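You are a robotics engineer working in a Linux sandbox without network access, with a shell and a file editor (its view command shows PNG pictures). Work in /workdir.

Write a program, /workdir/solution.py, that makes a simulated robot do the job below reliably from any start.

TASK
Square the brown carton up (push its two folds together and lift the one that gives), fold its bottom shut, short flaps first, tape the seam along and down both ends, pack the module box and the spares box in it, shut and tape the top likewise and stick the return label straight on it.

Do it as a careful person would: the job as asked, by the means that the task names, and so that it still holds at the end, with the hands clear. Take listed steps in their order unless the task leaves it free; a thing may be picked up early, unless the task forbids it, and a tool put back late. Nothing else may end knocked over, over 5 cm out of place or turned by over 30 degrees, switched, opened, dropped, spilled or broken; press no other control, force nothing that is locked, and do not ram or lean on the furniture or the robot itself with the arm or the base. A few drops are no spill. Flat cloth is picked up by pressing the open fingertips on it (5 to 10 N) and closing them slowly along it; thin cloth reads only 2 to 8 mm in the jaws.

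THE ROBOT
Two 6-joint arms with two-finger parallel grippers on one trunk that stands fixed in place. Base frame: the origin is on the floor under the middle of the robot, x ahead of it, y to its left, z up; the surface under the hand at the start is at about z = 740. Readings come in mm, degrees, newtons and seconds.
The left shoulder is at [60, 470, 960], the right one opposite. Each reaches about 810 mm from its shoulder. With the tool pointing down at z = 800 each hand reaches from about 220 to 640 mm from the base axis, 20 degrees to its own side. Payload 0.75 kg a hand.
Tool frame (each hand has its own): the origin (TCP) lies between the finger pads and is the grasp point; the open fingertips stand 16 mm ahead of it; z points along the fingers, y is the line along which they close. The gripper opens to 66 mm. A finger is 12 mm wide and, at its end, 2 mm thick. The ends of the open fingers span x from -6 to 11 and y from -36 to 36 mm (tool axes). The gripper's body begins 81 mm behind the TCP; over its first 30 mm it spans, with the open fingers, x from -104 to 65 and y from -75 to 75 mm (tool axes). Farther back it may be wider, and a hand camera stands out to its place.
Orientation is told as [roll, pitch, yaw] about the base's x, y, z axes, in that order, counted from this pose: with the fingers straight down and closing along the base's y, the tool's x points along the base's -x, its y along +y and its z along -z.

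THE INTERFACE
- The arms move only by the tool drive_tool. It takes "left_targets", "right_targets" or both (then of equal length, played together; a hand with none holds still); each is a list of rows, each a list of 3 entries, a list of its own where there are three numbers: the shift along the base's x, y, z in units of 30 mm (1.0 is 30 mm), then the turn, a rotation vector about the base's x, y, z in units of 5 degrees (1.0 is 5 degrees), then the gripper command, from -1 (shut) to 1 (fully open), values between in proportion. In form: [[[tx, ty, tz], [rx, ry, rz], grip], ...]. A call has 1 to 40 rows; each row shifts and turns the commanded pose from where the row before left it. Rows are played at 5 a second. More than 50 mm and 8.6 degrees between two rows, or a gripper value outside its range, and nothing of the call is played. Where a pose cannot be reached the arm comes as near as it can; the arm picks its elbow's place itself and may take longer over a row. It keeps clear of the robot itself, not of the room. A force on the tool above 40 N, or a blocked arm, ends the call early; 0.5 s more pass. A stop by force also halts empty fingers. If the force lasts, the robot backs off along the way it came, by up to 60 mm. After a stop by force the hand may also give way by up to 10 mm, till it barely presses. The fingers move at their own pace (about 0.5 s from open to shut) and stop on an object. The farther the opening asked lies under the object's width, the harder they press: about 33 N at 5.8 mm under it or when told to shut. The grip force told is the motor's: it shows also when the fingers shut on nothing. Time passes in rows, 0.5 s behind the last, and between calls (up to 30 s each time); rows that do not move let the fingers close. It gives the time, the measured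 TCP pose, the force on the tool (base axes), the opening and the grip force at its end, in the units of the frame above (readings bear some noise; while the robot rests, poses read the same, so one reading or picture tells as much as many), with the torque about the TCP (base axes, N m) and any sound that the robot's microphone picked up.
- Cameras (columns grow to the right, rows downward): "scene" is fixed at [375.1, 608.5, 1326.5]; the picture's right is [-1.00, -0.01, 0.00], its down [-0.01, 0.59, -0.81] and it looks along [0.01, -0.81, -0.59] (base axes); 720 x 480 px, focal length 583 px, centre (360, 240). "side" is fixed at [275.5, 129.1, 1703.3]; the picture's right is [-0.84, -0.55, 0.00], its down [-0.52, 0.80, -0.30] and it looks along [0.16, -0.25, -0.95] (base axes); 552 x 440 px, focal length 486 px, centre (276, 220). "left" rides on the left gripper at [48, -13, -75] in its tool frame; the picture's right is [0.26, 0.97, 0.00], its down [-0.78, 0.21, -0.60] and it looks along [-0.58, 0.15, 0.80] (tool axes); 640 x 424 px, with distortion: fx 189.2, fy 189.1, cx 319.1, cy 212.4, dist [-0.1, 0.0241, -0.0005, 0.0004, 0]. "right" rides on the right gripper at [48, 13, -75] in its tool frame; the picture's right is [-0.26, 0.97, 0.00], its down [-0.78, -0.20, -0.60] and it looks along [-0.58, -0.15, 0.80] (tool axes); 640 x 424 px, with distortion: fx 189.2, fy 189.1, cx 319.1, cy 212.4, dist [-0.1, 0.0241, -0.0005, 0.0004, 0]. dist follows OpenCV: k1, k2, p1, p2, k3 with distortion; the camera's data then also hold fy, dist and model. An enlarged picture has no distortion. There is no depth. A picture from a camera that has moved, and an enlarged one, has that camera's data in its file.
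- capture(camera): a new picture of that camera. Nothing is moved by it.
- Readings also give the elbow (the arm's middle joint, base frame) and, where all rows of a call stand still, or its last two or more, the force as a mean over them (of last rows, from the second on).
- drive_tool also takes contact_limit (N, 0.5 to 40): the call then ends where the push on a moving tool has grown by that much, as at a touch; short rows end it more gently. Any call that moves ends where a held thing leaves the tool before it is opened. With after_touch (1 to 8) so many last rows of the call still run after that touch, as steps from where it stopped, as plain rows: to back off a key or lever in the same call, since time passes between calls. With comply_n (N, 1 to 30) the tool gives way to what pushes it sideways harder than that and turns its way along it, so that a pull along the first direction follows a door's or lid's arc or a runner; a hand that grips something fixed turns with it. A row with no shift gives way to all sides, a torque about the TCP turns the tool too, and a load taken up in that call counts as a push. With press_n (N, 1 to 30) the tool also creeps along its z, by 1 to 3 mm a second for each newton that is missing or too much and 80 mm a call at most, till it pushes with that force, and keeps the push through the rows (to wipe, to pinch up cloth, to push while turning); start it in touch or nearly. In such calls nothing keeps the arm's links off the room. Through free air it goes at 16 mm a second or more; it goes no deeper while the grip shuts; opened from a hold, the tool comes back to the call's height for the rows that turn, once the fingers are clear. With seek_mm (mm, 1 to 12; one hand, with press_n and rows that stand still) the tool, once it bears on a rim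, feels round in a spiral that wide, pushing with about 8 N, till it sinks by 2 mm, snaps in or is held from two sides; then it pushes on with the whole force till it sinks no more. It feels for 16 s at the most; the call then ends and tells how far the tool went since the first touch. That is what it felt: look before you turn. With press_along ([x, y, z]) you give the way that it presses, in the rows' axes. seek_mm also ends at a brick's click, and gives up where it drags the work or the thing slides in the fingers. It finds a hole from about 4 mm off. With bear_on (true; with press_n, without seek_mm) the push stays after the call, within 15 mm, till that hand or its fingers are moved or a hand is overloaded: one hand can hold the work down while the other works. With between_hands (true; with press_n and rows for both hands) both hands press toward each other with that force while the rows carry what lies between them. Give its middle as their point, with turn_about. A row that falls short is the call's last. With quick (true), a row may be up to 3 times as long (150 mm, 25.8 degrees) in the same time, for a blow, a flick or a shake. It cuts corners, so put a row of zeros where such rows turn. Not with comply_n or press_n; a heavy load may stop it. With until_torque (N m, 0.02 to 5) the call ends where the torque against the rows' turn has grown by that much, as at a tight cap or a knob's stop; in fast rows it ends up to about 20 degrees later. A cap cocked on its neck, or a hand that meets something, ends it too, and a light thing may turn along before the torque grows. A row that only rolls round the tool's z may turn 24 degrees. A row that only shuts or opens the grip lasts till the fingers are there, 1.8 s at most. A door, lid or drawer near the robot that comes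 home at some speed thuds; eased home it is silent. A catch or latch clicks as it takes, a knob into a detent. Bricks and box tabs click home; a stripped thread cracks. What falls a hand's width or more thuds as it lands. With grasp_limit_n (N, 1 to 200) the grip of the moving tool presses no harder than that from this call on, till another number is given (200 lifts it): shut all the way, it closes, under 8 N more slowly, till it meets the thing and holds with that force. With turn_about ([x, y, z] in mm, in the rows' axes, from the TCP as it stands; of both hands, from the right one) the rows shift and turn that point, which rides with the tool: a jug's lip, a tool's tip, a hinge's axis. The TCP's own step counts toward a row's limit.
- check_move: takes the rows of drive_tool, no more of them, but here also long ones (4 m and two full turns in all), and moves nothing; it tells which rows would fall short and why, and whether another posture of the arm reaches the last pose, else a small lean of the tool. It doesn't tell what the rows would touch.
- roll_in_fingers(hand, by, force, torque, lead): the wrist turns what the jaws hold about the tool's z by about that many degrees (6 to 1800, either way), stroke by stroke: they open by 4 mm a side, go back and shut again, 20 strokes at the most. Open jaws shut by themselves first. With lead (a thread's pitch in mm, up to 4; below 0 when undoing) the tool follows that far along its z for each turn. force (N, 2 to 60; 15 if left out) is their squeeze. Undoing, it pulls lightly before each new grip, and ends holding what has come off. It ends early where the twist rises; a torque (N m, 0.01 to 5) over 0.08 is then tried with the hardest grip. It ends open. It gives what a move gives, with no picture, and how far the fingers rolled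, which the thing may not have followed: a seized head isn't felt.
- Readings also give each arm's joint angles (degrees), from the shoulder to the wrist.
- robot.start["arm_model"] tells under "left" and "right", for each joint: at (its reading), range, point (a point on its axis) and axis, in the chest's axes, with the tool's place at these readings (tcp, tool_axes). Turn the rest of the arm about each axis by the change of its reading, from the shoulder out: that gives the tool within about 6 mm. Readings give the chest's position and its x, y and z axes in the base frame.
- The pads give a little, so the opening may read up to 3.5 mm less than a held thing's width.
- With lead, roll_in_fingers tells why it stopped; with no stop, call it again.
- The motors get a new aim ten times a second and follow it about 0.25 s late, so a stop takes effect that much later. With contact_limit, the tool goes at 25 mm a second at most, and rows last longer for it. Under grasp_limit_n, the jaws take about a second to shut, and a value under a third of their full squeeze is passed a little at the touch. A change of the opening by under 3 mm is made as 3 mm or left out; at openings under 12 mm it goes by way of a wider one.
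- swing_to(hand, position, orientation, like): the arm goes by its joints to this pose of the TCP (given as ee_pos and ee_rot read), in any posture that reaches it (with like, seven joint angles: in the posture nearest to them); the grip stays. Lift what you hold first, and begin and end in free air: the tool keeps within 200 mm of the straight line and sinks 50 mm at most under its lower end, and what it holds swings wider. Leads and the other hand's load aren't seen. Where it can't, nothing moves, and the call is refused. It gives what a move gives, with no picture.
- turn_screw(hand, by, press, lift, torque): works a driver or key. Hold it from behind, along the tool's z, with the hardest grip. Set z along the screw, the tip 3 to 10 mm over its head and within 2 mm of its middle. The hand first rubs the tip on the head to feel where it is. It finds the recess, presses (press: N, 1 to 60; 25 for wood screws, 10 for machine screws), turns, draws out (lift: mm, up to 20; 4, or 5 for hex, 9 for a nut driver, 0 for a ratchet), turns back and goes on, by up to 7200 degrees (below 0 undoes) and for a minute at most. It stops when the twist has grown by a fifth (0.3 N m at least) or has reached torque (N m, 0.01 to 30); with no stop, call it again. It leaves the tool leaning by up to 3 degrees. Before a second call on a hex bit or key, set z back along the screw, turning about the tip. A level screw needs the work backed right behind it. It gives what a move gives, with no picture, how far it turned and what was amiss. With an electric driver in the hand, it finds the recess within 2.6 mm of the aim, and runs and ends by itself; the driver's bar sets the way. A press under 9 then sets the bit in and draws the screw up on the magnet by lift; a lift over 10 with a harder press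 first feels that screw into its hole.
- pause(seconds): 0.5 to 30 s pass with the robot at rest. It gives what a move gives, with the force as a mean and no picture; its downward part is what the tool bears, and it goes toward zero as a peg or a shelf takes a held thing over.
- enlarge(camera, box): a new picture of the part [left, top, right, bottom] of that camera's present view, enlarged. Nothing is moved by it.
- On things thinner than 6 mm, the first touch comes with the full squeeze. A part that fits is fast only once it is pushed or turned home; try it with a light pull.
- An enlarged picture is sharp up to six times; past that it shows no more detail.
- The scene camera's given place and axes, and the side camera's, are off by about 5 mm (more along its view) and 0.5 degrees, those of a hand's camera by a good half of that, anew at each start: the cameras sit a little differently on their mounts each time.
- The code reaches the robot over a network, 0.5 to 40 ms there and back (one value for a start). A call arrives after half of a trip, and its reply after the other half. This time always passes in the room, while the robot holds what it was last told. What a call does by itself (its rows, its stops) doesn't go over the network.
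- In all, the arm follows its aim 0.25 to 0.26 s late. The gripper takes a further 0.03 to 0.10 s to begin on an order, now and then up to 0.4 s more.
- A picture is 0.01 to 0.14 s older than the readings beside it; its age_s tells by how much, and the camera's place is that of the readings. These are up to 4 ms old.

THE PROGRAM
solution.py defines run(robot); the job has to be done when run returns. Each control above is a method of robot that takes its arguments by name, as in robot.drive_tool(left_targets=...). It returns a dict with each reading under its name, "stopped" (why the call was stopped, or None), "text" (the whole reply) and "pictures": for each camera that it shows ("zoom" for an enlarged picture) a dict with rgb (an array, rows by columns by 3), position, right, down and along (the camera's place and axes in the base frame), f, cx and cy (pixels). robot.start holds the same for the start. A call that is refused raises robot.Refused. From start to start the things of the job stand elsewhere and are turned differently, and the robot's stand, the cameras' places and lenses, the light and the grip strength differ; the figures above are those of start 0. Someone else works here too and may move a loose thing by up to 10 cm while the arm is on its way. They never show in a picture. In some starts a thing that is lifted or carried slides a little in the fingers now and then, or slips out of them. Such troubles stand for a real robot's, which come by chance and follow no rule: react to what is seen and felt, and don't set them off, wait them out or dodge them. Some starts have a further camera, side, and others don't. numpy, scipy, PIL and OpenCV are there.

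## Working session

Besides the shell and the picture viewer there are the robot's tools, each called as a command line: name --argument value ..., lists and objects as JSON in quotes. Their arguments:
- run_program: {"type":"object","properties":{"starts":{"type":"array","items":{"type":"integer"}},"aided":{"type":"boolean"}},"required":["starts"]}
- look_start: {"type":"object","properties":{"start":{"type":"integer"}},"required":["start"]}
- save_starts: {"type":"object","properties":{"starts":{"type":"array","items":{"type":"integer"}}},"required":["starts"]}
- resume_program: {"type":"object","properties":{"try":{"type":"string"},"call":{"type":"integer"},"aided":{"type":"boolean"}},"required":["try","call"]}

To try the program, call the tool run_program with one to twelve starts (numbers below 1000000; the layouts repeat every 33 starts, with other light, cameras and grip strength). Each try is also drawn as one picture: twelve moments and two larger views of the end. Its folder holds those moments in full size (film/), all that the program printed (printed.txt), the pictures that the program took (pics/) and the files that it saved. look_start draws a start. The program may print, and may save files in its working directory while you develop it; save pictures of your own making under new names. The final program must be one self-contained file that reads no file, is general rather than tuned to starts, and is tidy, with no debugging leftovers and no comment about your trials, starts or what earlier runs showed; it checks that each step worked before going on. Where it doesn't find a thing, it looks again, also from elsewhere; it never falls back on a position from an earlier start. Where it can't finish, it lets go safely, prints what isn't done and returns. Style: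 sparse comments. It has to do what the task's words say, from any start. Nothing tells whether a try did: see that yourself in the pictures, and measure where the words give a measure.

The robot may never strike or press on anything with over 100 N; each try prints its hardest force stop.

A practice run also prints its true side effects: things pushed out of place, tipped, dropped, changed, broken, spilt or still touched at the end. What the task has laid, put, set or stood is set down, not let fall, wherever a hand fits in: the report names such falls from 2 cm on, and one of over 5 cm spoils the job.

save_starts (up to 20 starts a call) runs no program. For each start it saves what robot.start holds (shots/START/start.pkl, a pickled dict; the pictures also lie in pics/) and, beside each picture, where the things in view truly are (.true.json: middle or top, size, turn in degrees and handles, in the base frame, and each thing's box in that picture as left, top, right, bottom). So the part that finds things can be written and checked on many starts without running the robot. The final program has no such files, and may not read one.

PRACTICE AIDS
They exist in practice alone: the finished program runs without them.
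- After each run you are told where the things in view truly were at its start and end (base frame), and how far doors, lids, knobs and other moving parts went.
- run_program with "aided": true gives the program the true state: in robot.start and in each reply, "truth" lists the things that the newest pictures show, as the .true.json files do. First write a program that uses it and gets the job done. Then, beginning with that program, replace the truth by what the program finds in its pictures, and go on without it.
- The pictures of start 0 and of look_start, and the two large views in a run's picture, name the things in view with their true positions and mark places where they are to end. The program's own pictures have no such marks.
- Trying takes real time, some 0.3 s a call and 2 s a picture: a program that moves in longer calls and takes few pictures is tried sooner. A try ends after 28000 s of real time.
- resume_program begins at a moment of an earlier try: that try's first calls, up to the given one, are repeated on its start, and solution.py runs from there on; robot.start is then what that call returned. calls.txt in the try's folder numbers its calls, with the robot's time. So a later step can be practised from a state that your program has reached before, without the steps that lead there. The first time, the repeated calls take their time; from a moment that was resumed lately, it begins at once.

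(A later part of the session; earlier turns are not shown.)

```bash
cd /workdir; cat src/job.py
```

```text
# ---------------------------------------------------------------- the job

SLACK = np.zeros(3)


def part(ways, i, j=None): return {h: way[i:j] for h, way in ways.items()}
def other(h): return HANDS[h == 'left']


class Job(Watcher):
    def carry(self, thing, plan, destination=None):
        """Bring a box where plan() says; it gives the hand, its way and the box's pose at the end."""
        def ways():
            nonlocal h, Q
            h, way, Q = plan()
            return {h: way}

        h, _, Q = plan()
        self.move(h, grip=1)
        self.stand_by(thing, other(h))
        way = self.approach(thing, ways)[h]
        arm, grip = self.arm[h], inv(way[1]) @ thing.pose()
        self.move(h, up(way[1], 28), hold=1)
        self.settle(h, within=2.5)
        self.move(h, way[1], step=10, hold=1)
        self.move(h, grip=-1, rows=6, grasp_limit_n=18)
        if abs(arm.width() - thing.size[1] + 1) > 4:
            raise Trouble(f'the {thing.name} is not between the fingers')
        arm.bear(1.5, at(grip, cloud(thing.local, 40)))
        self.away.append(thing)
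        try:
            self.move(h, way[2:4], step=20, hold=1)
            Q = destination(Q) if destination else Q
            grip = self.in_hand(h, thing, grip, other(h))
            T = Q @ inv(grip)
            self.move(h, up(T, max(way[3][2, 3] - T[2, 3], 30)))
            self.settle(h, within=2)
            self.move(h, up(T, 18), step=20)
            arm.bear()
            self.move(h, up(T, -1), step=5, hold=1)
        finally:
            arm.bear()
            self.away.remove(thing)
        thing.x = A([*Q[:2, 3], yaw_of(Q)])
        self.move(h, grip=1, rows=3, grasp_limit_n=200)
        self.move(h, up(T, max(way[3][2, 3] - T[2, 3], 70)), step=20)

    def park(self, thing, keep_out, wanted=None):
        h, Q = plan_parking(thing, self.room(thing), keep_out, self.front, wanted)

        def plan():
            result = plan_carry(h, thing, Q, self.room(thing))
            if not result:
                raise Trouble(f'the {thing.name} is out of reach')
            return h, *result

        self.carry(thing, plan)
        self.find(thing)

    def clear_away(self, clouds, later=()):
        """Set the boxes aside that lie in the way of these clouds of points."""
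        zone = Room(footprint(*clouds), [])
        for thing in self.boxes:
            if thing not in self.away and zone(at(thing.pose(), cloud(thing.local, 10))).min() < 12:
                self.park(thing, footprint(*clouds, *later))

    def drag(self, x):
        self.go(gl=-1, gr=-1)
        ways = self.approach(self.carton, lambda: dragging(self.carton.pose(), place(x), self.room(self.carton)))
        self.go(**{h: up(way[1], 14) for h, way in ways.items()})
        self.go(**part(ways, 1, 2), step=6)
        self.go(fl=-7 * EZ, fr=-7 * EZ, rows=2)
        self.go(**part(ways, 2, -1), step=12, hold=1)
        self.go(**{h: tf(-arm.miss() * [1, 1, 0]) @ arm.goal for h, arm in self.arm.items()}, step=6, hold=1)
        self.go(**{h: up(arm.pose(), 60) for h, arm in self.arm.items()}, fl=SLACK, fr=SLACK)
        self.carton.x = x
        self.find(self.carton)

    def make_room(self):
        for slack in (0, 2, 4, 6, 8):
            room = self.room(self.carton, *self.boxes)
            plan = plan_squaring(self.carton, self.boxes, room, self.front, self.station, slack)
            if plan:
                x, clouds = plan
                there, tube = (x == self.carton.x).all(), Tube('inverted', self.station, 90, [90] * 4)
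                self.clear_away(clouds, flip_clouds(tube, *plan_flip(tube, room, self.front)))
                if there:
                    return
                self.drag(x)
        raise Trouble('there is no room to square the carton up')

    def square_up(self):
        self.make_room()
        flat, planned = self.carton, self.carton.x
        self.go(gl=-1, gr=-1)
        for force in (12, 20, 28):
            self.approach(flat, lambda: squaring(flat.pose()))
            if norm(flat.x - planned) > 25:
                raise Trouble('the carton has moved')
            if self.open_folds(force):
                return self.stand_by(self.carton, 'left')
        raise Trouble('the folds do not give')

    def open_folds(self, force):
        flat, C = self.carton, self.carton.pose()
        ex = C[:3, 0]

        def toward(a, f): return f * C[:3, :3] @ unit([-100, 0, 3.5] - right_fold(a))

        self.go(left=at_left_fold(C, -110, 28), right=at_right_fold(C, 256, 22))
        self.settle(*HANDS)
        self.go(left=at_left_fold(C, -109, -2), right=at_right_fold(C, 252, -4), step=4, hold=1)
        self.go(fl=-8 * EZ, fr=-3 * EZ, rows=3, hold=1)
        D = up(C, tip(self.right.pose())[2] - BENCH - 0.5)
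        self.go(right=at_right_fold(D, 249, 9), fr=SLACK, step=4, hold=1)
        self.go(right=at_right_fold(D, 244, 8.5), step=4, hold=1)
        self.settle('right', within=0.8)
        self.go(right=at_right_fold(D, 236, 8.5), step=4, hold=1)
        self.go(fl=6 * ex - 8 * EZ, fr=-6 * ex, rows=5, hold=1)
        self.go(right=at_right_fold(D, 233, 26), step=4, hold=1)
        self.go(fl=0.7 * force * ex - 8 * EZ, fr=-force * ex, rows=force // 3, hold=2)
        self.go(right=[lifting(D, a, 6) for a in (15, 20)], fr=toward(20, 8), fl=5 * ex - 8 * EZ, step=8)
        self.go(right=[lifting(D, a, 3) for a in range(25, 61, 5)], fr=toward(60, 3), fl=2 * ex - 6 * EZ, step=10, hold=1)
        self.carton = Tube('lying', flat.x, 60)
        if not self.locate(self.carton, self.looks()) or self.carton.x[3] < 40:
            self.carton = flat
            self.go(left=at_left_fold(C, -120, 90), right=at_right_fold(C, 250, 140), fl=SLACK, fr=SLACK)
            return False
        self.go(right=[lifting(D, a) for a in range(65, 91, 5)], fr=toward(90, 3), step=10, hold=1,
                left=[at_left_fold(C, -109, -2, tilt) for tilt in np.linspace(30, 46, 6)])
        self.go(fr=-10 * EZ, rows=3, hold=1)
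        self.go(left=squaring(C)['left'][3:], fl=SLACK)
        # folded card springs back, so the walls are taken well past square
        self.go(right=[lifting(D, a) for a in range(95, 116, 5)], fr=-5 * EZ, step=10)
        self.go(right=[lifting(D, a) for a in range(120, 136, 5)], fr=-3 * EZ, step=8, hold=1)
        self.go(right=[lifting(D, a, 2) for a in range(130, 49, -5)], fr=SLACK, step=12)
        self.go(right=[tf(30 * ex + z * EZ) @ self.right.goal for z in (30, 90)])
        self.carton.x[3] = 80
        return True

    def stand(self):
        tube, arm = self.carton, self.right
        self.find(tube)
        self.clear_away([tube_cloud(tube, standing(tube, self.station)[1])])
        self.go(gr=1)
        way = self.approach(tube, lambda: {'right': standing(tube, self.station)[0]})['right']
        self.go(right=way[1], step=15)
        self.settle('right')
        self.go(right=way[2:4], step=12, hold=1)
        self.go(gr=-1, rows=4)
        if not 1 < arm.width() < 6:
            raise Trouble("the carton's wall is not between the fingers")
        arm.bear(1.1, at(inv(way[3]), [tube.middle()[:3, 3]]))
        self.go(right=way[4:-2], step=15, hold=1)
        arm.bear()
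        self.go(right=way[-2], step=5, hold=1)
        self.go(gr=-0.3, rows=4)
        self.go(right=way[-1], step=15)
        self.carton = Tube('inverted', self.station, tube.x[3])
        self.find(self.carton)

    def shut(self):
        """Fold the short flaps, then the long ones; the left hand stays on those."""
        tube = self.carton

        def measure():
            self.locate(tube, self.looks())
            return tube.rim()

        def ways():
            U = tube.rim()
            return {'left': [up(short_left(U, -15), 70), short_left(U, -15), short_left(U, 105)],
                    'right': [up(short_right(U, -12), 50), short_right(U, -12), on_both_short(U)]}

        self.go(gl=-1, gr=1)
        self.go(**part(self.approach(tube, ways), 1, 2))
        U = tube.rim()
        ex = U[:3, 0]
        self.go(left=short_left(U, 0), right=short_right(U, 0), step=8)
        self.go(left=short_left(U, 15), right=short_right(U, 15), fl=4 * ex, fr=-4 * ex, step=5)
        self.go(left=[short_left(U, a) for a in range(30, 106, 15)], right=[short_right(U, a) for a in np.linspace(30, 108, 6)],
                fl=-5 * EZ, fr=-4 * EZ, step=10)
        self.go(right=on_both_short(U), step=6, hold=1)
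        self.go(left=[short_left(U, 60), up(short_left(U, 0), 45)], fl=SLACK, fr=-7 * EZ, hold=1)
        tube.x[[3, 5, 7]] = 88, 100, 100
        U = measure()

        def pinch(a): return on_flap(U, 1, a, -78, 45)

        a = tube.x[6]
        self.enter(U[2, 3] + 20, left=[up(back(pinch(a), 60), 10), pinch(a), pinch(25), pinch(50)])
        self.go(gl=0.1, rows=2)
        self.go(left=pinch(a), step=15, hold=1)
        self.go(gl=-1, rows=4)
        if not 1 < self.left.width() < 6:
            raise Trouble('the long flap is not between the fingers')
        self.go(left=[pinch(b) for b in np.linspace(a, 50, 12)], fl=-7 * EZ, hold=1)
        self.go(right=up(self.right.goal, 110), fr=SLACK, step=15)
        self.go(gr=-1)
        a, tube.x[5:] = tube.x[4], (80, 50, 80)
        self.enter(U[2, 3] + 82, right=[up(long_right(U, a - 15), 50), long_right(U, a - 15), long_right(U, 90)])
        U = measure()
        a, ey = tube.x[4], U[:3, 1]
        self.go(right=long_right(U, a - 15))
        self.go(right=long_right(U, a), step=8)
        self.go(right=[long_right(U, b) for b in np.linspace(min(a, 0) + 15, 15, 3)], fl=-4 * ey - 7 * EZ, fr=5 * ey, step=6)
        self.go(right=[long_right(U, b) for b in range(30, 91, 10)], left=[pinch(b) for b in (50, 48, 42, 36, 30, 25, 25)],
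                fl=SLACK, fr=-10 * EZ, step=8, hold=1)
        self.go(gl=1, rows=3)
        self.go(left=long_left(U, 20))
        self.go(left=[long_left(U, b) for b in range(30, 91, 10)], fl=-14 * EZ, step=8, hold=1)
        self.go(right=up(self.right.goal, 100), fr=SLACK)
        tube.x[3:] = 90
        self.stand_by(tube, 'right')
        measure()
        if min(tube.x[[4, 6]]) < 75:
            raise Trouble('a long flap stands open')

    def take_gun(self):
        gun = self.gun
        self.go(gr=0.5)
        way = self.approach(gun, lambda: {'right': reaching_gun(gun.pose())})['right']
        self.go(right=way[1])
        self.settle('right')
        self.go(right=way[2], step=10, hold=1)
        self.go(gr=-1, hold=4)
        if abs(self.right.width() - 21) > 5:
            raise Trouble('the tape gun is not between the fingers')
        self.away.append(gun)
        self.right.bear(4.5, at(inv(GUN_GRIP), cloud(gun.local, 40)))
        self.go(right=way[1::-1], step=12, hold=2)

    def put_gun(self):
        way = reaching_gun(self.gun.pose())
        self.enter(right=way)
        self.go(right=way[1], step=15)
        self.right.bear()
        self.right.point = A([0, 0, 16.0])
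        self.go(right=up(way[2], 1), step=5, hold=1)
        self.go(gr=0.5, rows=4)
        self.away.remove(self.gun)
        self.go(right=way[1::-1], step=15)

    def tape(self):
        tube = self.carton
        self.take_gun()
        U = tube.rim()
        grip = self.in_hand('right', self.gun, inv(GUN_GRIP))

        def T(*p): return rolling(U, *p) @ inv(grip)
        def aside(z): return U @ tool([-70, 55, z], -50, 45)

        self.enter(right=[T(150, 0, 25)] + [T(*p) for p in TAPE_PASS])
        grip = self.in_hand('right', self.gun, grip, 'left', 'scene')
        ex, self.right.point = U[:3, 0], at(grip, ROLLER + [0, 0, 29])
        self.go(right=T(132, -45, 35))
        self.settle('right')
        self.go(right=T(115.5, -45, 35), step=5)
        self.go(fr=-6 * ex, fl=4 * ex - 14 * EZ, rows=4, hold=1)
        self.go(right=T(115.5, -2, 35), step=6)
        self.go(right=T(112, 22, 33), fr=-4 * ex, fl=-14 * EZ, step=4)
        self.go(right=T(75, 20, 25), fr=-2 * ex, step=6)
        self.go(right=T(65, 15.5, 20), fr=-2 * ex - 5 * EZ, rows=3)
        self.go(right=T(25, 15.5, 10), step=8, hold=1)
        self.go(left=up(self.left.goal, 30), fl=SLACK, step=10)
        self.go(left=aside(35), gl=0)
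        self.go(left=aside(3.5), step=8)
        self.go(fl=-16 * EZ, rows=3, hold=1)
        self.go(right=[T(-50, 15.5, -20), T(-85, 15.5, -45)], step=8, hold=1)
        self.go(right=[T(-112, 15, -50), T(-124, 3, -55), T(-124, -20, -58)], fr=SLACK, fl=-3 * ex - 16 * EZ, step=5, hold=1)
        self.go(right=T(-115.5, -20, -58), fr=6 * ex, rows=4, hold=1)
        self.go(right=T(-115.5, -60, -58), step=4, hold=1)
        self.go(right=T(-115.5, -60, -30), turn=3, hold=1)
        self.go(right=T(-140, -60, -35), fr=SLACK, fl=-10 * EZ, step=8)
        self.go(right=[T(-140, 50, -25), T(0, 70, 0)])
        self.put_gun()
        self.go(left=up(self.left.goal, 15), fl=SLACK, step=5)
        self.go(left=up(self.left.goal, 45), gl=1)

    def seal(self):
        self.shut()
        self.tape()
        self.carton = Tube(self.carton.state, self.carton.x, 90, [90] * 4, taped=True)
        self.find(self.carton)

    def turn_over(self):
        tube = self.carton
        x, sense = plan_flip(tube, self.room(tube, *self.boxes), self.front)
        self.clear_away(flip_clouds(tube, x, sense))
        self.go(gl=0.21, gr=0.21)
        ways = self.approach(tube, lambda: flipping(tube.x, x, sense)[0])
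        path = flipping(tube.x, x, sense)[1]

        def squeeze(i, force=7): return {'f' + h[0]: -SIGN[h] * force * path[i][:3, :3] @ DIAGONAL for h in HANDS}

        self.go(**part(ways, 1, 2))
        self.settle(*HANDS)
        self.go(**part(ways, 2, 3), step=6)
        self.go(**squeeze(0), rows=4, hold=1)
        self.go(**part(ways, 3, 5), step=15)
        self.go(**part(ways, 5, 14), **squeeze(11))
        self.go(**part(ways, 14, -3), **squeeze(-1), hold=1)
        self.go(**part(ways, -3, -2), step=6, hold=1)
        self.carton = Tube('upright', x)
        for move in (dict(squeeze(0, 0), rows=3), dict(part(ways, -2, -1), step=10), part(ways, -2)):
            try:
                self.go(**move)
            except Dropped:
                pass
        self.find(self.carton)

    def slide(self):
        """Draw the carton to the station by its right long flap, and bend both long flaps outward."""
        tube, V = self.carton, Tube('upright', self.station).rim()

        def right():
            path = [up(blend(tube.rim(), V, s), 4) for s in np.linspace(0, 1, 7)]
            poses = [on_flap(U, -1, tube.x[4], 10, -15) for U in [tube.rim(), *path]] + [on_flap(V, -1, a, 10, -15) for a in bends]
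            return {'right': easiest('right', ([T @ tf(R=rz(roll)) for T in [back(poses[0], 60), *poses]] for roll in (0, 180)))}

        bends = range(0, -61, -10)
        self.go(gl=0.2, gr=0.2)
        way = self.approach(tube, right)['right']
        self.go(right=way[1], step=15, hold=1)
        self.go(gr=-1, rows=4)
        if not 1 < self.right.width() < 6:
            raise Trouble('the long flap is not between the fingers')
        self.go(right=way[2:10], step=20, hold=1)
        tube.x[:3] = self.station

        def left():
            poses = [on_flap(tube.rim(), 1, a, -50, 35, r=52) for a in bends]
            return {'left': [back(poses[0], 60), *poses]}

        ways = {'right': way[8:], **self.approach(tube, left)}
        self.go(left=ways['left'][1], step=15, hold=1)
        self.go(gl=-1, rows=4)
        if not 1 < self.left.width() < 6:
            raise Trouble('the long flap is not between the fingers')
        self.go(**part(ways, 2), hold=1)
        self.go(**{h: way[-2:3:-1] for h, way in ways.items()})
        self.go(gl=0.3, gr=0.3, rows=3)
        self.go(**{h: back(arm.goal, 60) for h, arm in self.arm.items()})
        tube.x[[4, 6]] = -27
        self.find(tube)

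    def pack(self, thing):
        tube = self.carton
        below = 7 + sum(t.size[2] for t in self.boxes if t in self.away)

        def plan(P=None): return plan_carry('right', thing, up(tube.pose(), below), self.room(thing), P)

        def checked():
            result = plan()
            if not result:
                raise Trouble(f'the {thing.name} is out of reach')
            return 'right', *result

        def destination(Q):
            old = tube.pose()
            self.locate(tube, self.looks())
            return tube.pose() @ inv(old) @ Q

        self.find(thing)
        if not plan():
            self.park(thing, 0 * self.unknown, plan)
        self.carry(thing, checked, destination)
        self.away.append(thing)

    def label(self):
        tube, feeder = self.carton, self.feeder
        self.find(feeder)
        hold = label_hold(up(feeder.pose(), 75))
        self.go(gl=-0.2)
        way = self.approach(feeder, lambda: {'left': peeling(up(feeder.pose(), 75), hold)})['left']
        self.go(left=way[1])
        self.settle('left')
        self.go(left=way[2], step=8, hold=1)
        self.go(gl=-1, rows=4)
        self.go(left=way[3], step=4, hold=1)
        self.go(left=way[4], step=6, hold=1)
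        self.go(left=way[5], step=15, hold=1)
        self.stand_by(tube, 'right')

        def lay():
            Q = label_place(tube.rim())
            return {'left': [up(laying(Q, 32, hold), 50), *(laying(Q, a, hold) for a in (30, 25, 20, 15, 10, 6))]}

        self.left.bear(0, A([[0, 0, 105.0]]))
        way = self.approach(tube, lay)['left']
        self.left.bear()
        Q = label_place(tube.rim())

        def over(y, z): return Q @ tool([0, y, z], -90, 25)

        def pat(y):
            self.go(right=over(y, 15), fr=SLACK, step=15)
            self.go(right=over(y, 3), step=6)
            self.go(fr=-6 * EZ, rows=2, hold=1)

        def lift(): self.go(right=up(self.right.goal, 12), fr=SLACK)

        self.go(left=up(way[1], 14))
        self.settle('left')
        self.go(left=way[1:], step=4, hold=1)
        self.go(gr=0.1)
        self.enter(right=[over(40, 60), over(-40, 0)])
        pat(40)
        lift()
        pat(15)
        self.go(left=on_label(Q, -35, 14, hold, 62), gl=-0.6, rows=4)
        self.go(left=on_label(Q, -70, 14, hold, 62), step=5, hold=1)
        self.go(left=on_label(Q, -120, 80, hold, 62))
        for y in (-10, -30, -44):
            lift()
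            pat(y)
        self.go(right=over(-44, 90), fr=SLACK)
        self.find(tube)

    def let_go(self):
        for arm in self.arm.values():
            arm.restart()

    def steps(self):
        return [('finding the things', self.survey), ('squaring the carton up', self.square_up), ('standing it on end', self.stand),
                ('shutting and taping its bottom', self.seal), ('turning it over', self.turn_over), ('spreading its flaps', self.slide),
                *((f'packing the {thing.name}', lambda thing=thing: self.pack(thing)) for thing in self.boxes),
                ('shutting and taping its top', self.seal), ('labelling it', self.label)]


def run(robot):
    job = Job(robot)
    steps = job.steps()
    for i, (what, step) in enumerate(steps):
        for _ in range(3):
            try:
                step()
                break
            except Trouble as why:
                print(f'Trouble with {what}: {why}')
                job.let_go()
        else:
            print('Not done:', ', '.join(what for what, _ in steps[i:]))
            return
```

```bash
cd /workdir; cat src/base.py src/arm.py
```

```text
"""Erects, packs, tapes and labels a carton with two arms. Lengths are in mm, angles in degrees, forces in N."""
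import cv2
import numpy as np
from scipy.spatial.transform import Rotation

A = np.array
EX, EY, EZ = np.eye(3)
HANDS = ('left', 'right')
BENCH = 740.0
DOWN = np.diag([-1.0, 1.0, -1.0])


class Trouble(Exception):
    """A step did not work."""


# ---------------------------------------------------------------- geometry

def sd(a): return np.sin(np.radians(a))
def cd(a): return np.cos(np.radians(a))
def norm(v): return np.linalg.norm(v, axis=-1)
def unit(v): return A(v, float) / norm(v)
def wrap(a, period=360.0): return (a + period / 2) % period - period / 2
def rv(v): return Rotation.from_rotvec(np.radians(v)).as_matrix()
def vr(R): return np.degrees(Rotation.from_matrix(R).as_rotvec())
def rx(a): return A([[1, 0, 0], [0, cd(a), -sd(a)], [0, sd(a), cd(a)]])
def ry(a): return A([[cd(a), 0, sd(a)], [0, 1, 0], [-sd(a), 0, cd(a)]])
def rz(a): return A([[cd(a), -sd(a), 0], [sd(a), cd(a), 0], [0, 0, 1]])
def axes(z, y): return np.column_stack([np.cross(y, z), y, z])


def tf(p=(0, 0, 0), R=None):
    T = np.eye(4)
    T[:3, 3] = p
    if R is not None:
        T[:3, :3] = R
    return T


def inv(T): return tf(-T[:3, :3].T @ T[:3, 3], T[:3, :3].T)
def at(T, p): return np.asarray(p, float) @ T[:3, :3].T + T[:3, 3]
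def up(T, z): return tf([0, 0, z]) @ T
def back(T, d): return T @ tf([0, 0, -d])
def tip(T): return at(T, [0, 0, 16])
def nudge(T, x): return T @ tf(x[:3], rv(x[3:6]))
def place(x, z=BENCH): return tf([x[0], x[1], z], rz(x[2]))
def yaw_of(T): return np.degrees(np.arctan2(T[1, 0], T[0, 0]))
def turn_between(T0, T1): return vr(T1[:3, :3] @ T0[:3, :3].T)


def blend(T0, T1, s):
    return tf(T0[:3, 3] + s * (T1[:3, 3] - T0[:3, 3]), rv(s * turn_between(T0, T1)) @ T0[:3, :3])


def tool(p, head, tilt=0.0, roll=0.0):
    """Fingertips at p, leaning by `tilt` so that they point toward `head`; `roll` turns about the fingers."""
    R = rz(head) @ ry(-tilt) @ rz(roll) @ DOWN
    return tf(A(p, float) - 16 * R[:, 2], R)


def eye(p, dist, head, tilt, roll=0.0):
    """The tool pose whose camera sees p clear of the fingers, from that distance and direction."""
    R = rz(head) @ ry(-tilt) @ rz(roll) @ DOWN
    S = R @ ry(10)
    return tf(A(p, float) - dist * R[:, 2] - S @ [48, 0, -75], S)


# ---------------------------------------------------------------- kinematics

SHOULDER = {'left': A([60.0, 470, 960]), 'right': A([60.0, -470, 960])}
TRUNK = A([188.0, 818])  # x and z of the upper front edge of what the hands have to keep off
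HULL = A([[x, s * y, z] for s in (-1, 1) for x, y, z in ((-6, 36, 16), (11, 36, 16), (0, 52, -40), (0, 86, -85), (0, 86, -100), (55, 25, -68),
          (55, 25, -110), (-92, 22, -100), (-92, 22, -135), (34, 34, -150), (-34, 34, -150), (34, 34, -230), (-34, 34, -230))])
SIGN = {'left': -1, 'right': 1}
UPPER, FORE, HAND, BEND = np.hypot(300, 60), 300.0, 200.0, np.degrees(np.arctan2(60, 300))
LIMITS = A([[-175, -104, 2, -175, -105, -175], [175, 70, 178, 175, 126, 175]], float)
STIFF = np.radians([77, 265, 227, 45, 55, 20])
FRICTION = A([0.13, 0.65, 0.4, 0.18, 0.13, 0.17])


def chain(h, q):
    """The tool's pose, and a point and the direction of each joint's axis."""
    s = SIGN[h]
    R0 = rz(s * q[0])
    elbow = SHOULDER[h] + R0 @ ry(q[1]) @ [60, 0, 300]
    R2 = R0 @ ry(q[1] + q[2])
    w = elbow + FORE * R2[:, 2]
    R3 = R2 @ rz(s * q[3])
    R = R3 @ ry(q[4]) @ rz(s * q[5])
    return (tf(w + HAND * R[:, 2], R), A([SHOULDER[h], SHOULDER[h], elbow, w, w, w]),
            A([s * EZ, R0[:, 1], R0[:, 1], s * R2[:, 2], R3[:, 1], s * R[:, 2]]))


def fk(h, q): return chain(h, q)[0]
def foot(h, error): return nudge(tf(SHOULDER[h]), error[6:12]) @ tf(-SHOULDER[h])


def ik(h, T, flip=False):
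    s = SIGN[h]
    w = T[:3, 3] - HAND * T[:3, 2] - SHOULDER[h]
    d = norm(w)
    if not 100 < d < UPPER + FORE - 0.5:
        return None
    head, slope = np.degrees(np.arctan2([w[1], np.hypot(w[0], w[1])], [w[0], w[2]]))
    a, b = np.degrees(np.arccos([(UPPER**2 + d**2 - FORE**2) / (2 * UPPER * d),
                                 (UPPER**2 + FORE**2 - d**2) / (2 * UPPER * FORE)]))
    M = (rz(head) @ ry(slope - a + 180 - b)).T @ T[:3, :3]
    q4, q5, q6 = np.degrees(np.arctan2([M[1, 2], np.hypot(M[0, 2], M[1, 2]), M[2, 1]], [M[0, 2], M[2, 2], -M[2, 0]]))
    if flip:
        q4, q5, q6 = wrap(q4 + 180), -q5, wrap(q6 + 180)
    return A([s * head, slope - a - BEND, 180 - b + BEND, s * q4, q5, s * q6])


def follow(h, T, q0):
    """The joint angles for T that lie nearest to q0."""
    q = ik(h, T)
    if q is None:
        return None
    both = q, q * [1, 1, 1, 1, -1, 1] + [0, 0, 0, 180, 0, 180]
    return min((q0 + wrap(c - q0) for c in both), key=lambda c: np.abs(c - q0).sum())


def dense(way, step=30.0, turn=8.0):
    out = way[:1]
    for T0, T1 in zip(way, way[1:]):
        n = int(max(norm(T1[:3, 3] - T0[:3, 3]) / step, norm(turn_between(T0, T1)) / turn)) + 1
        out += [blend(T0, T1, (i + 1) / n) for i in range(n - 1)] + [T1]
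    return out


def ease(h, way):
    """How many degrees the joints have to spare along these poses, and whether the wrist is flipped for that."""
    way, best = dense(way), (-99.0, False)
    off_trunk = (A([at(T, HULL) for T in way])[..., ::2] - TRUNK).max(-1).min() + 2
    for flip in (False, True):
        Q = [ik(h, way[0], flip)]
        for T in way:
            if Q[-1] is not None:
                Q.append(follow(h, T, Q[-1]))
        if Q[-1] is None:
            break
        Q = A(Q)
        spare = min((Q - LIMITS[0]).min(), (LIMITS[1] - Q).min(), Q[:, 2].min() - BEND - 5,
                    45 - np.abs(np.diff(Q, axis=0)).max(), 2 * np.abs(Q[:, 4]).min() - 8, off_trunk)
        best = max(best, (float(spare), flip))
        if spare > 10:
            break
    return best


def swing(h, q0, q1, floor, outline):
    """Joint angles from q0 to q1: the wrist goes round the shoulder, with the hand's outline above floor(points)."""
    wrists = [at(fk(h, q), [0, 0, -HAND]) - SHOULDER[h] for q in (q0, q1)]
    w0, w1 = (A([norm(w[:2]), w[2]]) for w in wrists)
    n = int(max(np.abs(q1 - q0).max() / 4, norm(w1 - w0) / 25)) + 1

    def angles(s, more):
        w = w0 + s * (w1 - w0) + more
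        w *= min(1, (UPPER + FORE - 1) / norm(w))
        q = q0 + s * (q1 - q0)
        q[1:3] = ik(h, tf(SHOULDER[h] + [w[0], 0, w[1] + HAND]))[1:3]
        return q

    def lack(q):
        P = at(fk(h, q), outline)
        return np.maximum([150 - norm((P - SHOULDER[h])[:, :2]).min(), (floor(P) - P[:, 2]).max()], 0)

    def rise(s, more):
        return [angles(s, more * k) for k in np.arange(0, 1, 25 / max(norm(more), 25))]

    S, more = np.linspace(0, 1, n + 1), np.zeros((n + 1, 2))
    for _ in range(3):
        more += [lack(angles(s, m)) for s, m in zip(S, more)]
    more = (more - 25 * np.abs(np.arange(n + 1) - np.arange(n + 1)[:, None])[..., None]).max(1)
    return A(rise(0, more[0]) + [angles(s, m) for s, m in zip(S, more)] + rise(1, more[-1])[::-1])


def lead(h, q, push=np.zeros(3), point=(0, 0, 16), load=(0, (0, 0, 0))):
    """How far the soft joints must be aimed ahead to bear the arm, a load and a push at a point of the tool."""
    T, P, ax = chain(h, q)

    def torque(p, force, n=6):
        return (ax * np.cross(p - P, force)).sum(1) * (np.arange(6) < n) / 1000

    return (torque(P[2], 5.5 * EZ, 2) + torque(P[3], 7 * EZ, 3) + torque(at(T, point), push)
            + torque(at(T, load[1]), load[0] * EZ)) / STIFF


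# ---------------------------------------------------------------- moving the arms

class Dropped(Trouble):
    """A held thing left the fingers."""


class Arm:
    """One arm. `goal` is where the tool should truly be, `aim` is what the motors were told for that."""

    def __init__(self, side, reply):
        self.side, self.reply = side, reply
        self.camera, self.offset, self.foot = Camera(side), np.zeros(6), np.eye(4)
        self.bias, self.trim, self.way = np.zeros(6), np.zeros(6), np.zeros(6)
        self.push, self.point, self.load = np.zeros(3), A([0, 0, 16.0]), (0, np.zeros(3))
        self.grip, self.adrift, self.outline = 1.0, False, OUTLINE
        self.q = self.joints()
        self.goal = self.pose()
        self.aim = tf(self.goal[:3, 3] + [1, 0, 7.5], DOWN)

    def read(self):
        R = Rotation.from_euler('xyz', self.reply[self.side + '_ee_rot'], degrees=True).as_matrix()
        return tf(self.reply[self.side + '_ee_pos'], R @ DOWN)

    def joints(self):
        rough = np.delete(A(self.reply[self.side + '_joint angles'], float), 2)
        q = follow(self.side, self.read(), rough)
        return q if q is not None and np.abs(q - rough).max() < 0.5 else rough

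    def reach(self, q): return self.foot @ fk(self.side, q)
    def pose(self): return self.reach(self.joints() + self.offset)
    def width(self): return self.reply[self.side + '_gripper_width']
    def miss(self): return tip(self.pose()) - tip(self.goal)

    def bear(self, weight=0.0, points=np.zeros((0, 3))):
        """Allow for a held thing, given by points in the tool's frame."""
        self.load, self.outline = (weight, points.sum(0) / max(len(points), 1)), np.vstack([OUTLINE, points])

    def angles(self, T, near=None):
        q = follow(self.side, inv(self.foot) @ T, self.q if near is None else near)
        if q is None:
            raise Trouble(f'the {self.side} arm does not reach that far')
        return q

    def calibrate(self):
        self.q = self.q + self.camera.error[:6] - self.offset
        self.offset, self.foot = self.camera.error[:6].copy(), foot(self.side, self.camera.error)
        self.goal = self.reach(self.q)

    def aim_for(self, q):
        ahead = lead(self.side, q, self.push, self.point, self.load) + FRICTION * self.way + self.bias + self.trim
        return fk(self.side, q - self.offset + ahead)

    def vet(self, way):
        q = self.q
        for T in way:
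            q, last = self.angles(T, q), q
            if min((q - LIMITS[0]).min(), (LIMITS[1] - q).min()) < 0 or np.abs(q - last).max() > 45:
                raise Trouble(f'the {self.side} arm is at the end of a joint')

    def advance(self, T, push):
        q = self.angles(T)
        self.way = np.clip(self.way + (q - self.q) / 0.2, -1, 1)
        self.q, self.goal, self.push = q, T, push
        return self.aim_for(q)

    def restart(self):
        """Carry on from where a stopped call has left the arm."""
        self.q = self.joints() + self.offset
        self.goal, self.push, self.way, self.trim = self.pose(), np.zeros(3), np.zeros(6), np.zeros(6)
        self.aim, self.adrift = self.aim_for(self.q), True

    def correct(self, gain):
        """Learn from the miss at rest in free air; returns what is left of it, joint by joint."""
        e = self.angles(self.goal) - self.angles(self.pose())
        if self.adrift:
            self.aim, self.adrift = fk(self.side, self.angles(self.foot @ self.aim) - e), False
            return 0 * e
        if abs(self.q[4]) > 20:
            self.bias += gain * np.clip(e, -1, 1)
        return e


class Arms:
    def __init__(self, robot):
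        self.robot, self.reply, self.scene = robot, robot.start, Camera('scene')
        self.arm = {h: Arm(h, robot.start) for h in HANDS}
        self.left, self.right = self.arm['left'], self.arm['right']

    def call(self, name, **args):
        try:
            reply = getattr(self.robot, name)(**args)
        except self.robot.Refused as why:
            raise Trouble(f'{name} was refused: {why}')
        if 'left_ee_pos' in reply:
            self.reply = self.left.reply = self.right.reply = reply
        return reply

    def go(self, left=None, right=None, gl=None, gr=None, fl=None, fr=None, step=30.0, turn=6.0, rows=1, hold=0, **more):
        """Move through the poses given for each hand, with grips gl, gr, while the pushes change to fl, fr."""
        ways, pushes = {}, {}
        for arm, way, grip, push in zip((self.left, self.right), (left, right), (gl, gr), (fl, fr)):
            if way is not None or grip is not None or push is not None:
                ways[arm] = [arm.goal] + (way if isinstance(way, list) else [arm.goal if way is None else way])
                pushes[arm] = arm.push, arm.push if push is None else A(push, float)
                arm.grip = arm.grip if grip is None else grip
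        poses = []
        for i in range(max(map(len, ways.values())) - 1):
            legs = {arm: (way[min(i, len(way) - 1)], way[min(i + 1, len(way) - 1)]) for arm, way in ways.items()}
            n = max(max(rows, norm(b[:3, 3] - a[:3, 3]) / step, norm(turn_between(a, b)) / turn) for a, b in legs.values())
            n = int(np.ceil(n - 1e-6))
            poses += [{arm: blend(a, b, (j + 1) / n) for arm, (a, b) in legs.items()} for j in range(n)]
        steps = [{arm: (T, pushes[arm][0] + (pushes[arm][1] - pushes[arm][0]) * (i + 1) / len(poses))
                  for arm, T in row.items()} for i, row in enumerate(poses)]
        for arm in ways:
            arm.vet([row[arm] for row in poses])
        played = [r for row in steps + steps[-1:] * hold for r in self.rows(row)]
        for i in range(0, len(played), 40):
            targets = {arm.side + '_targets': [row[arm] for row in played[i:i + 40]] for arm in ways}
            self.check(self.call('drive_tool', **targets, **more), ways)

    @staticmethod
    def rows(row):
        moves = {}
        for arm, (T, push) in row.items():
            aim = arm.advance(T, push)
            moves[arm], arm.aim = (aim[:3, 3] - arm.aim[:3, 3], turn_between(arm.aim, aim)), aim
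        n = int(max(max(norm(d) / 49, norm(r) / 8.4) for d, r in moves.values())) + 1
        return [{arm: [(d / 30 / n).tolist(), (r / 5 / n).tolist(), float(arm.grip)] for arm, (d, r) in moves.items()}] * n

    @staticmethod
    def check(reply, arms):
        short = 'out of reach' in reply['text']
        if reply['stopped'] or short:
            far = max(norm(arm.miss()) for arm in arms) > 12
            for arm in arms:
                arm.restart()
            if reply['stopped']:
                raise (Dropped if 'left the tool' in reply['stopped'] else Trouble)(reply['stopped'])
            if far:
                raise Trouble('an arm fell short of its goal')
        for arm in arms:
            arm.q = follow(arm.side, inv(arm.foot) @ arm.goal, arm.joints() + arm.offset)

    def move(self, h, way=None, grip=None, push=None, **more):
        self.go(**{h: way, 'g' + h[0]: grip, 'f' + h[0]: push}, **more)

    def hop(self, arm, q):
        """A short move by the joints, for where the wrist passes its singular posture."""
        arm.way = np.zeros(6)
        T = arm.aim_for(q)
        angles = Rotation.from_matrix(T[:3, :3] @ DOWN).as_euler('xyz', degrees=True)
        reply = self.call('swing_to', hand=arm.side, position=T[:3, 3].tolist(), orientation=angles.tolist(),
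                          like=np.insert(q - arm.offset, 2, 0).tolist())
        arm.aim, arm.goal, arm.q = T, arm.reach(q), q
        self.check(reply, [arm])

    def enter(self, floor=None, **ways):
        """Go over all things, or above `floor`, to the start of each hand's way, in the wrist posture that suits all of it."""
        under = self.room().floor if floor is None else lambda P: floor
        rest = {}
        for h, way in ways.items():
            arm = self.arm[h]
            way = [inv(arm.foot) @ T for T in way]
            spare, flip = ease(h, way)
            if spare < 1:
                raise Trouble(f'the {h} arm cannot get there')
            arm.trim = np.zeros(6)
            Q = swing(h, arm.q, ik(h, way[0], flip), under, arm.outline)
            near = np.flatnonzero(np.abs(Q[:, 4]) < 10)
            if len(near):
                i, j = near[0], min(near[-1] + 1, len(Q) - 1)
                if i:
                    self.move(h, [arm.reach(q) for q in Q[:i]])
                self.hop(arm, Q[j])
                Q = Q[j:]
            rest[h] = [arm.reach(q) for q in Q]
        self.go(**rest, hold=1)
        for h in ways:
            self.arm[h].correct(0.15)

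    def settle(self, *hands, within=1.2):
        """Trim the aim till the hands rest on their goals."""
        for _ in range(3):
            off = [arm for arm in map(self.arm.get, hands)
                   if max(norm(arm.miss()), norm(turn_between(arm.goal, arm.pose()))) > within]
            if not off:
                return
            for arm in off:
                e = np.clip(arm.correct(0), -3, 3)
                turning = np.abs(e) > 0.12
                arm.trim += e * np.where(turning & (e * arm.way < 0), 0.5, 1)
                arm.way = np.where(turning, np.sign(e), arm.way)
            self.go(**{arm.side: arm.goal for arm in off}, hold=1)

    def look(self, h):
        picture, arm = self.call('capture', camera=h)['pictures'][h], self.arm.get(h)
        return View(picture, arm.camera, arm.joints(), arm.read()) if arm else View(picture, self.scene)
```

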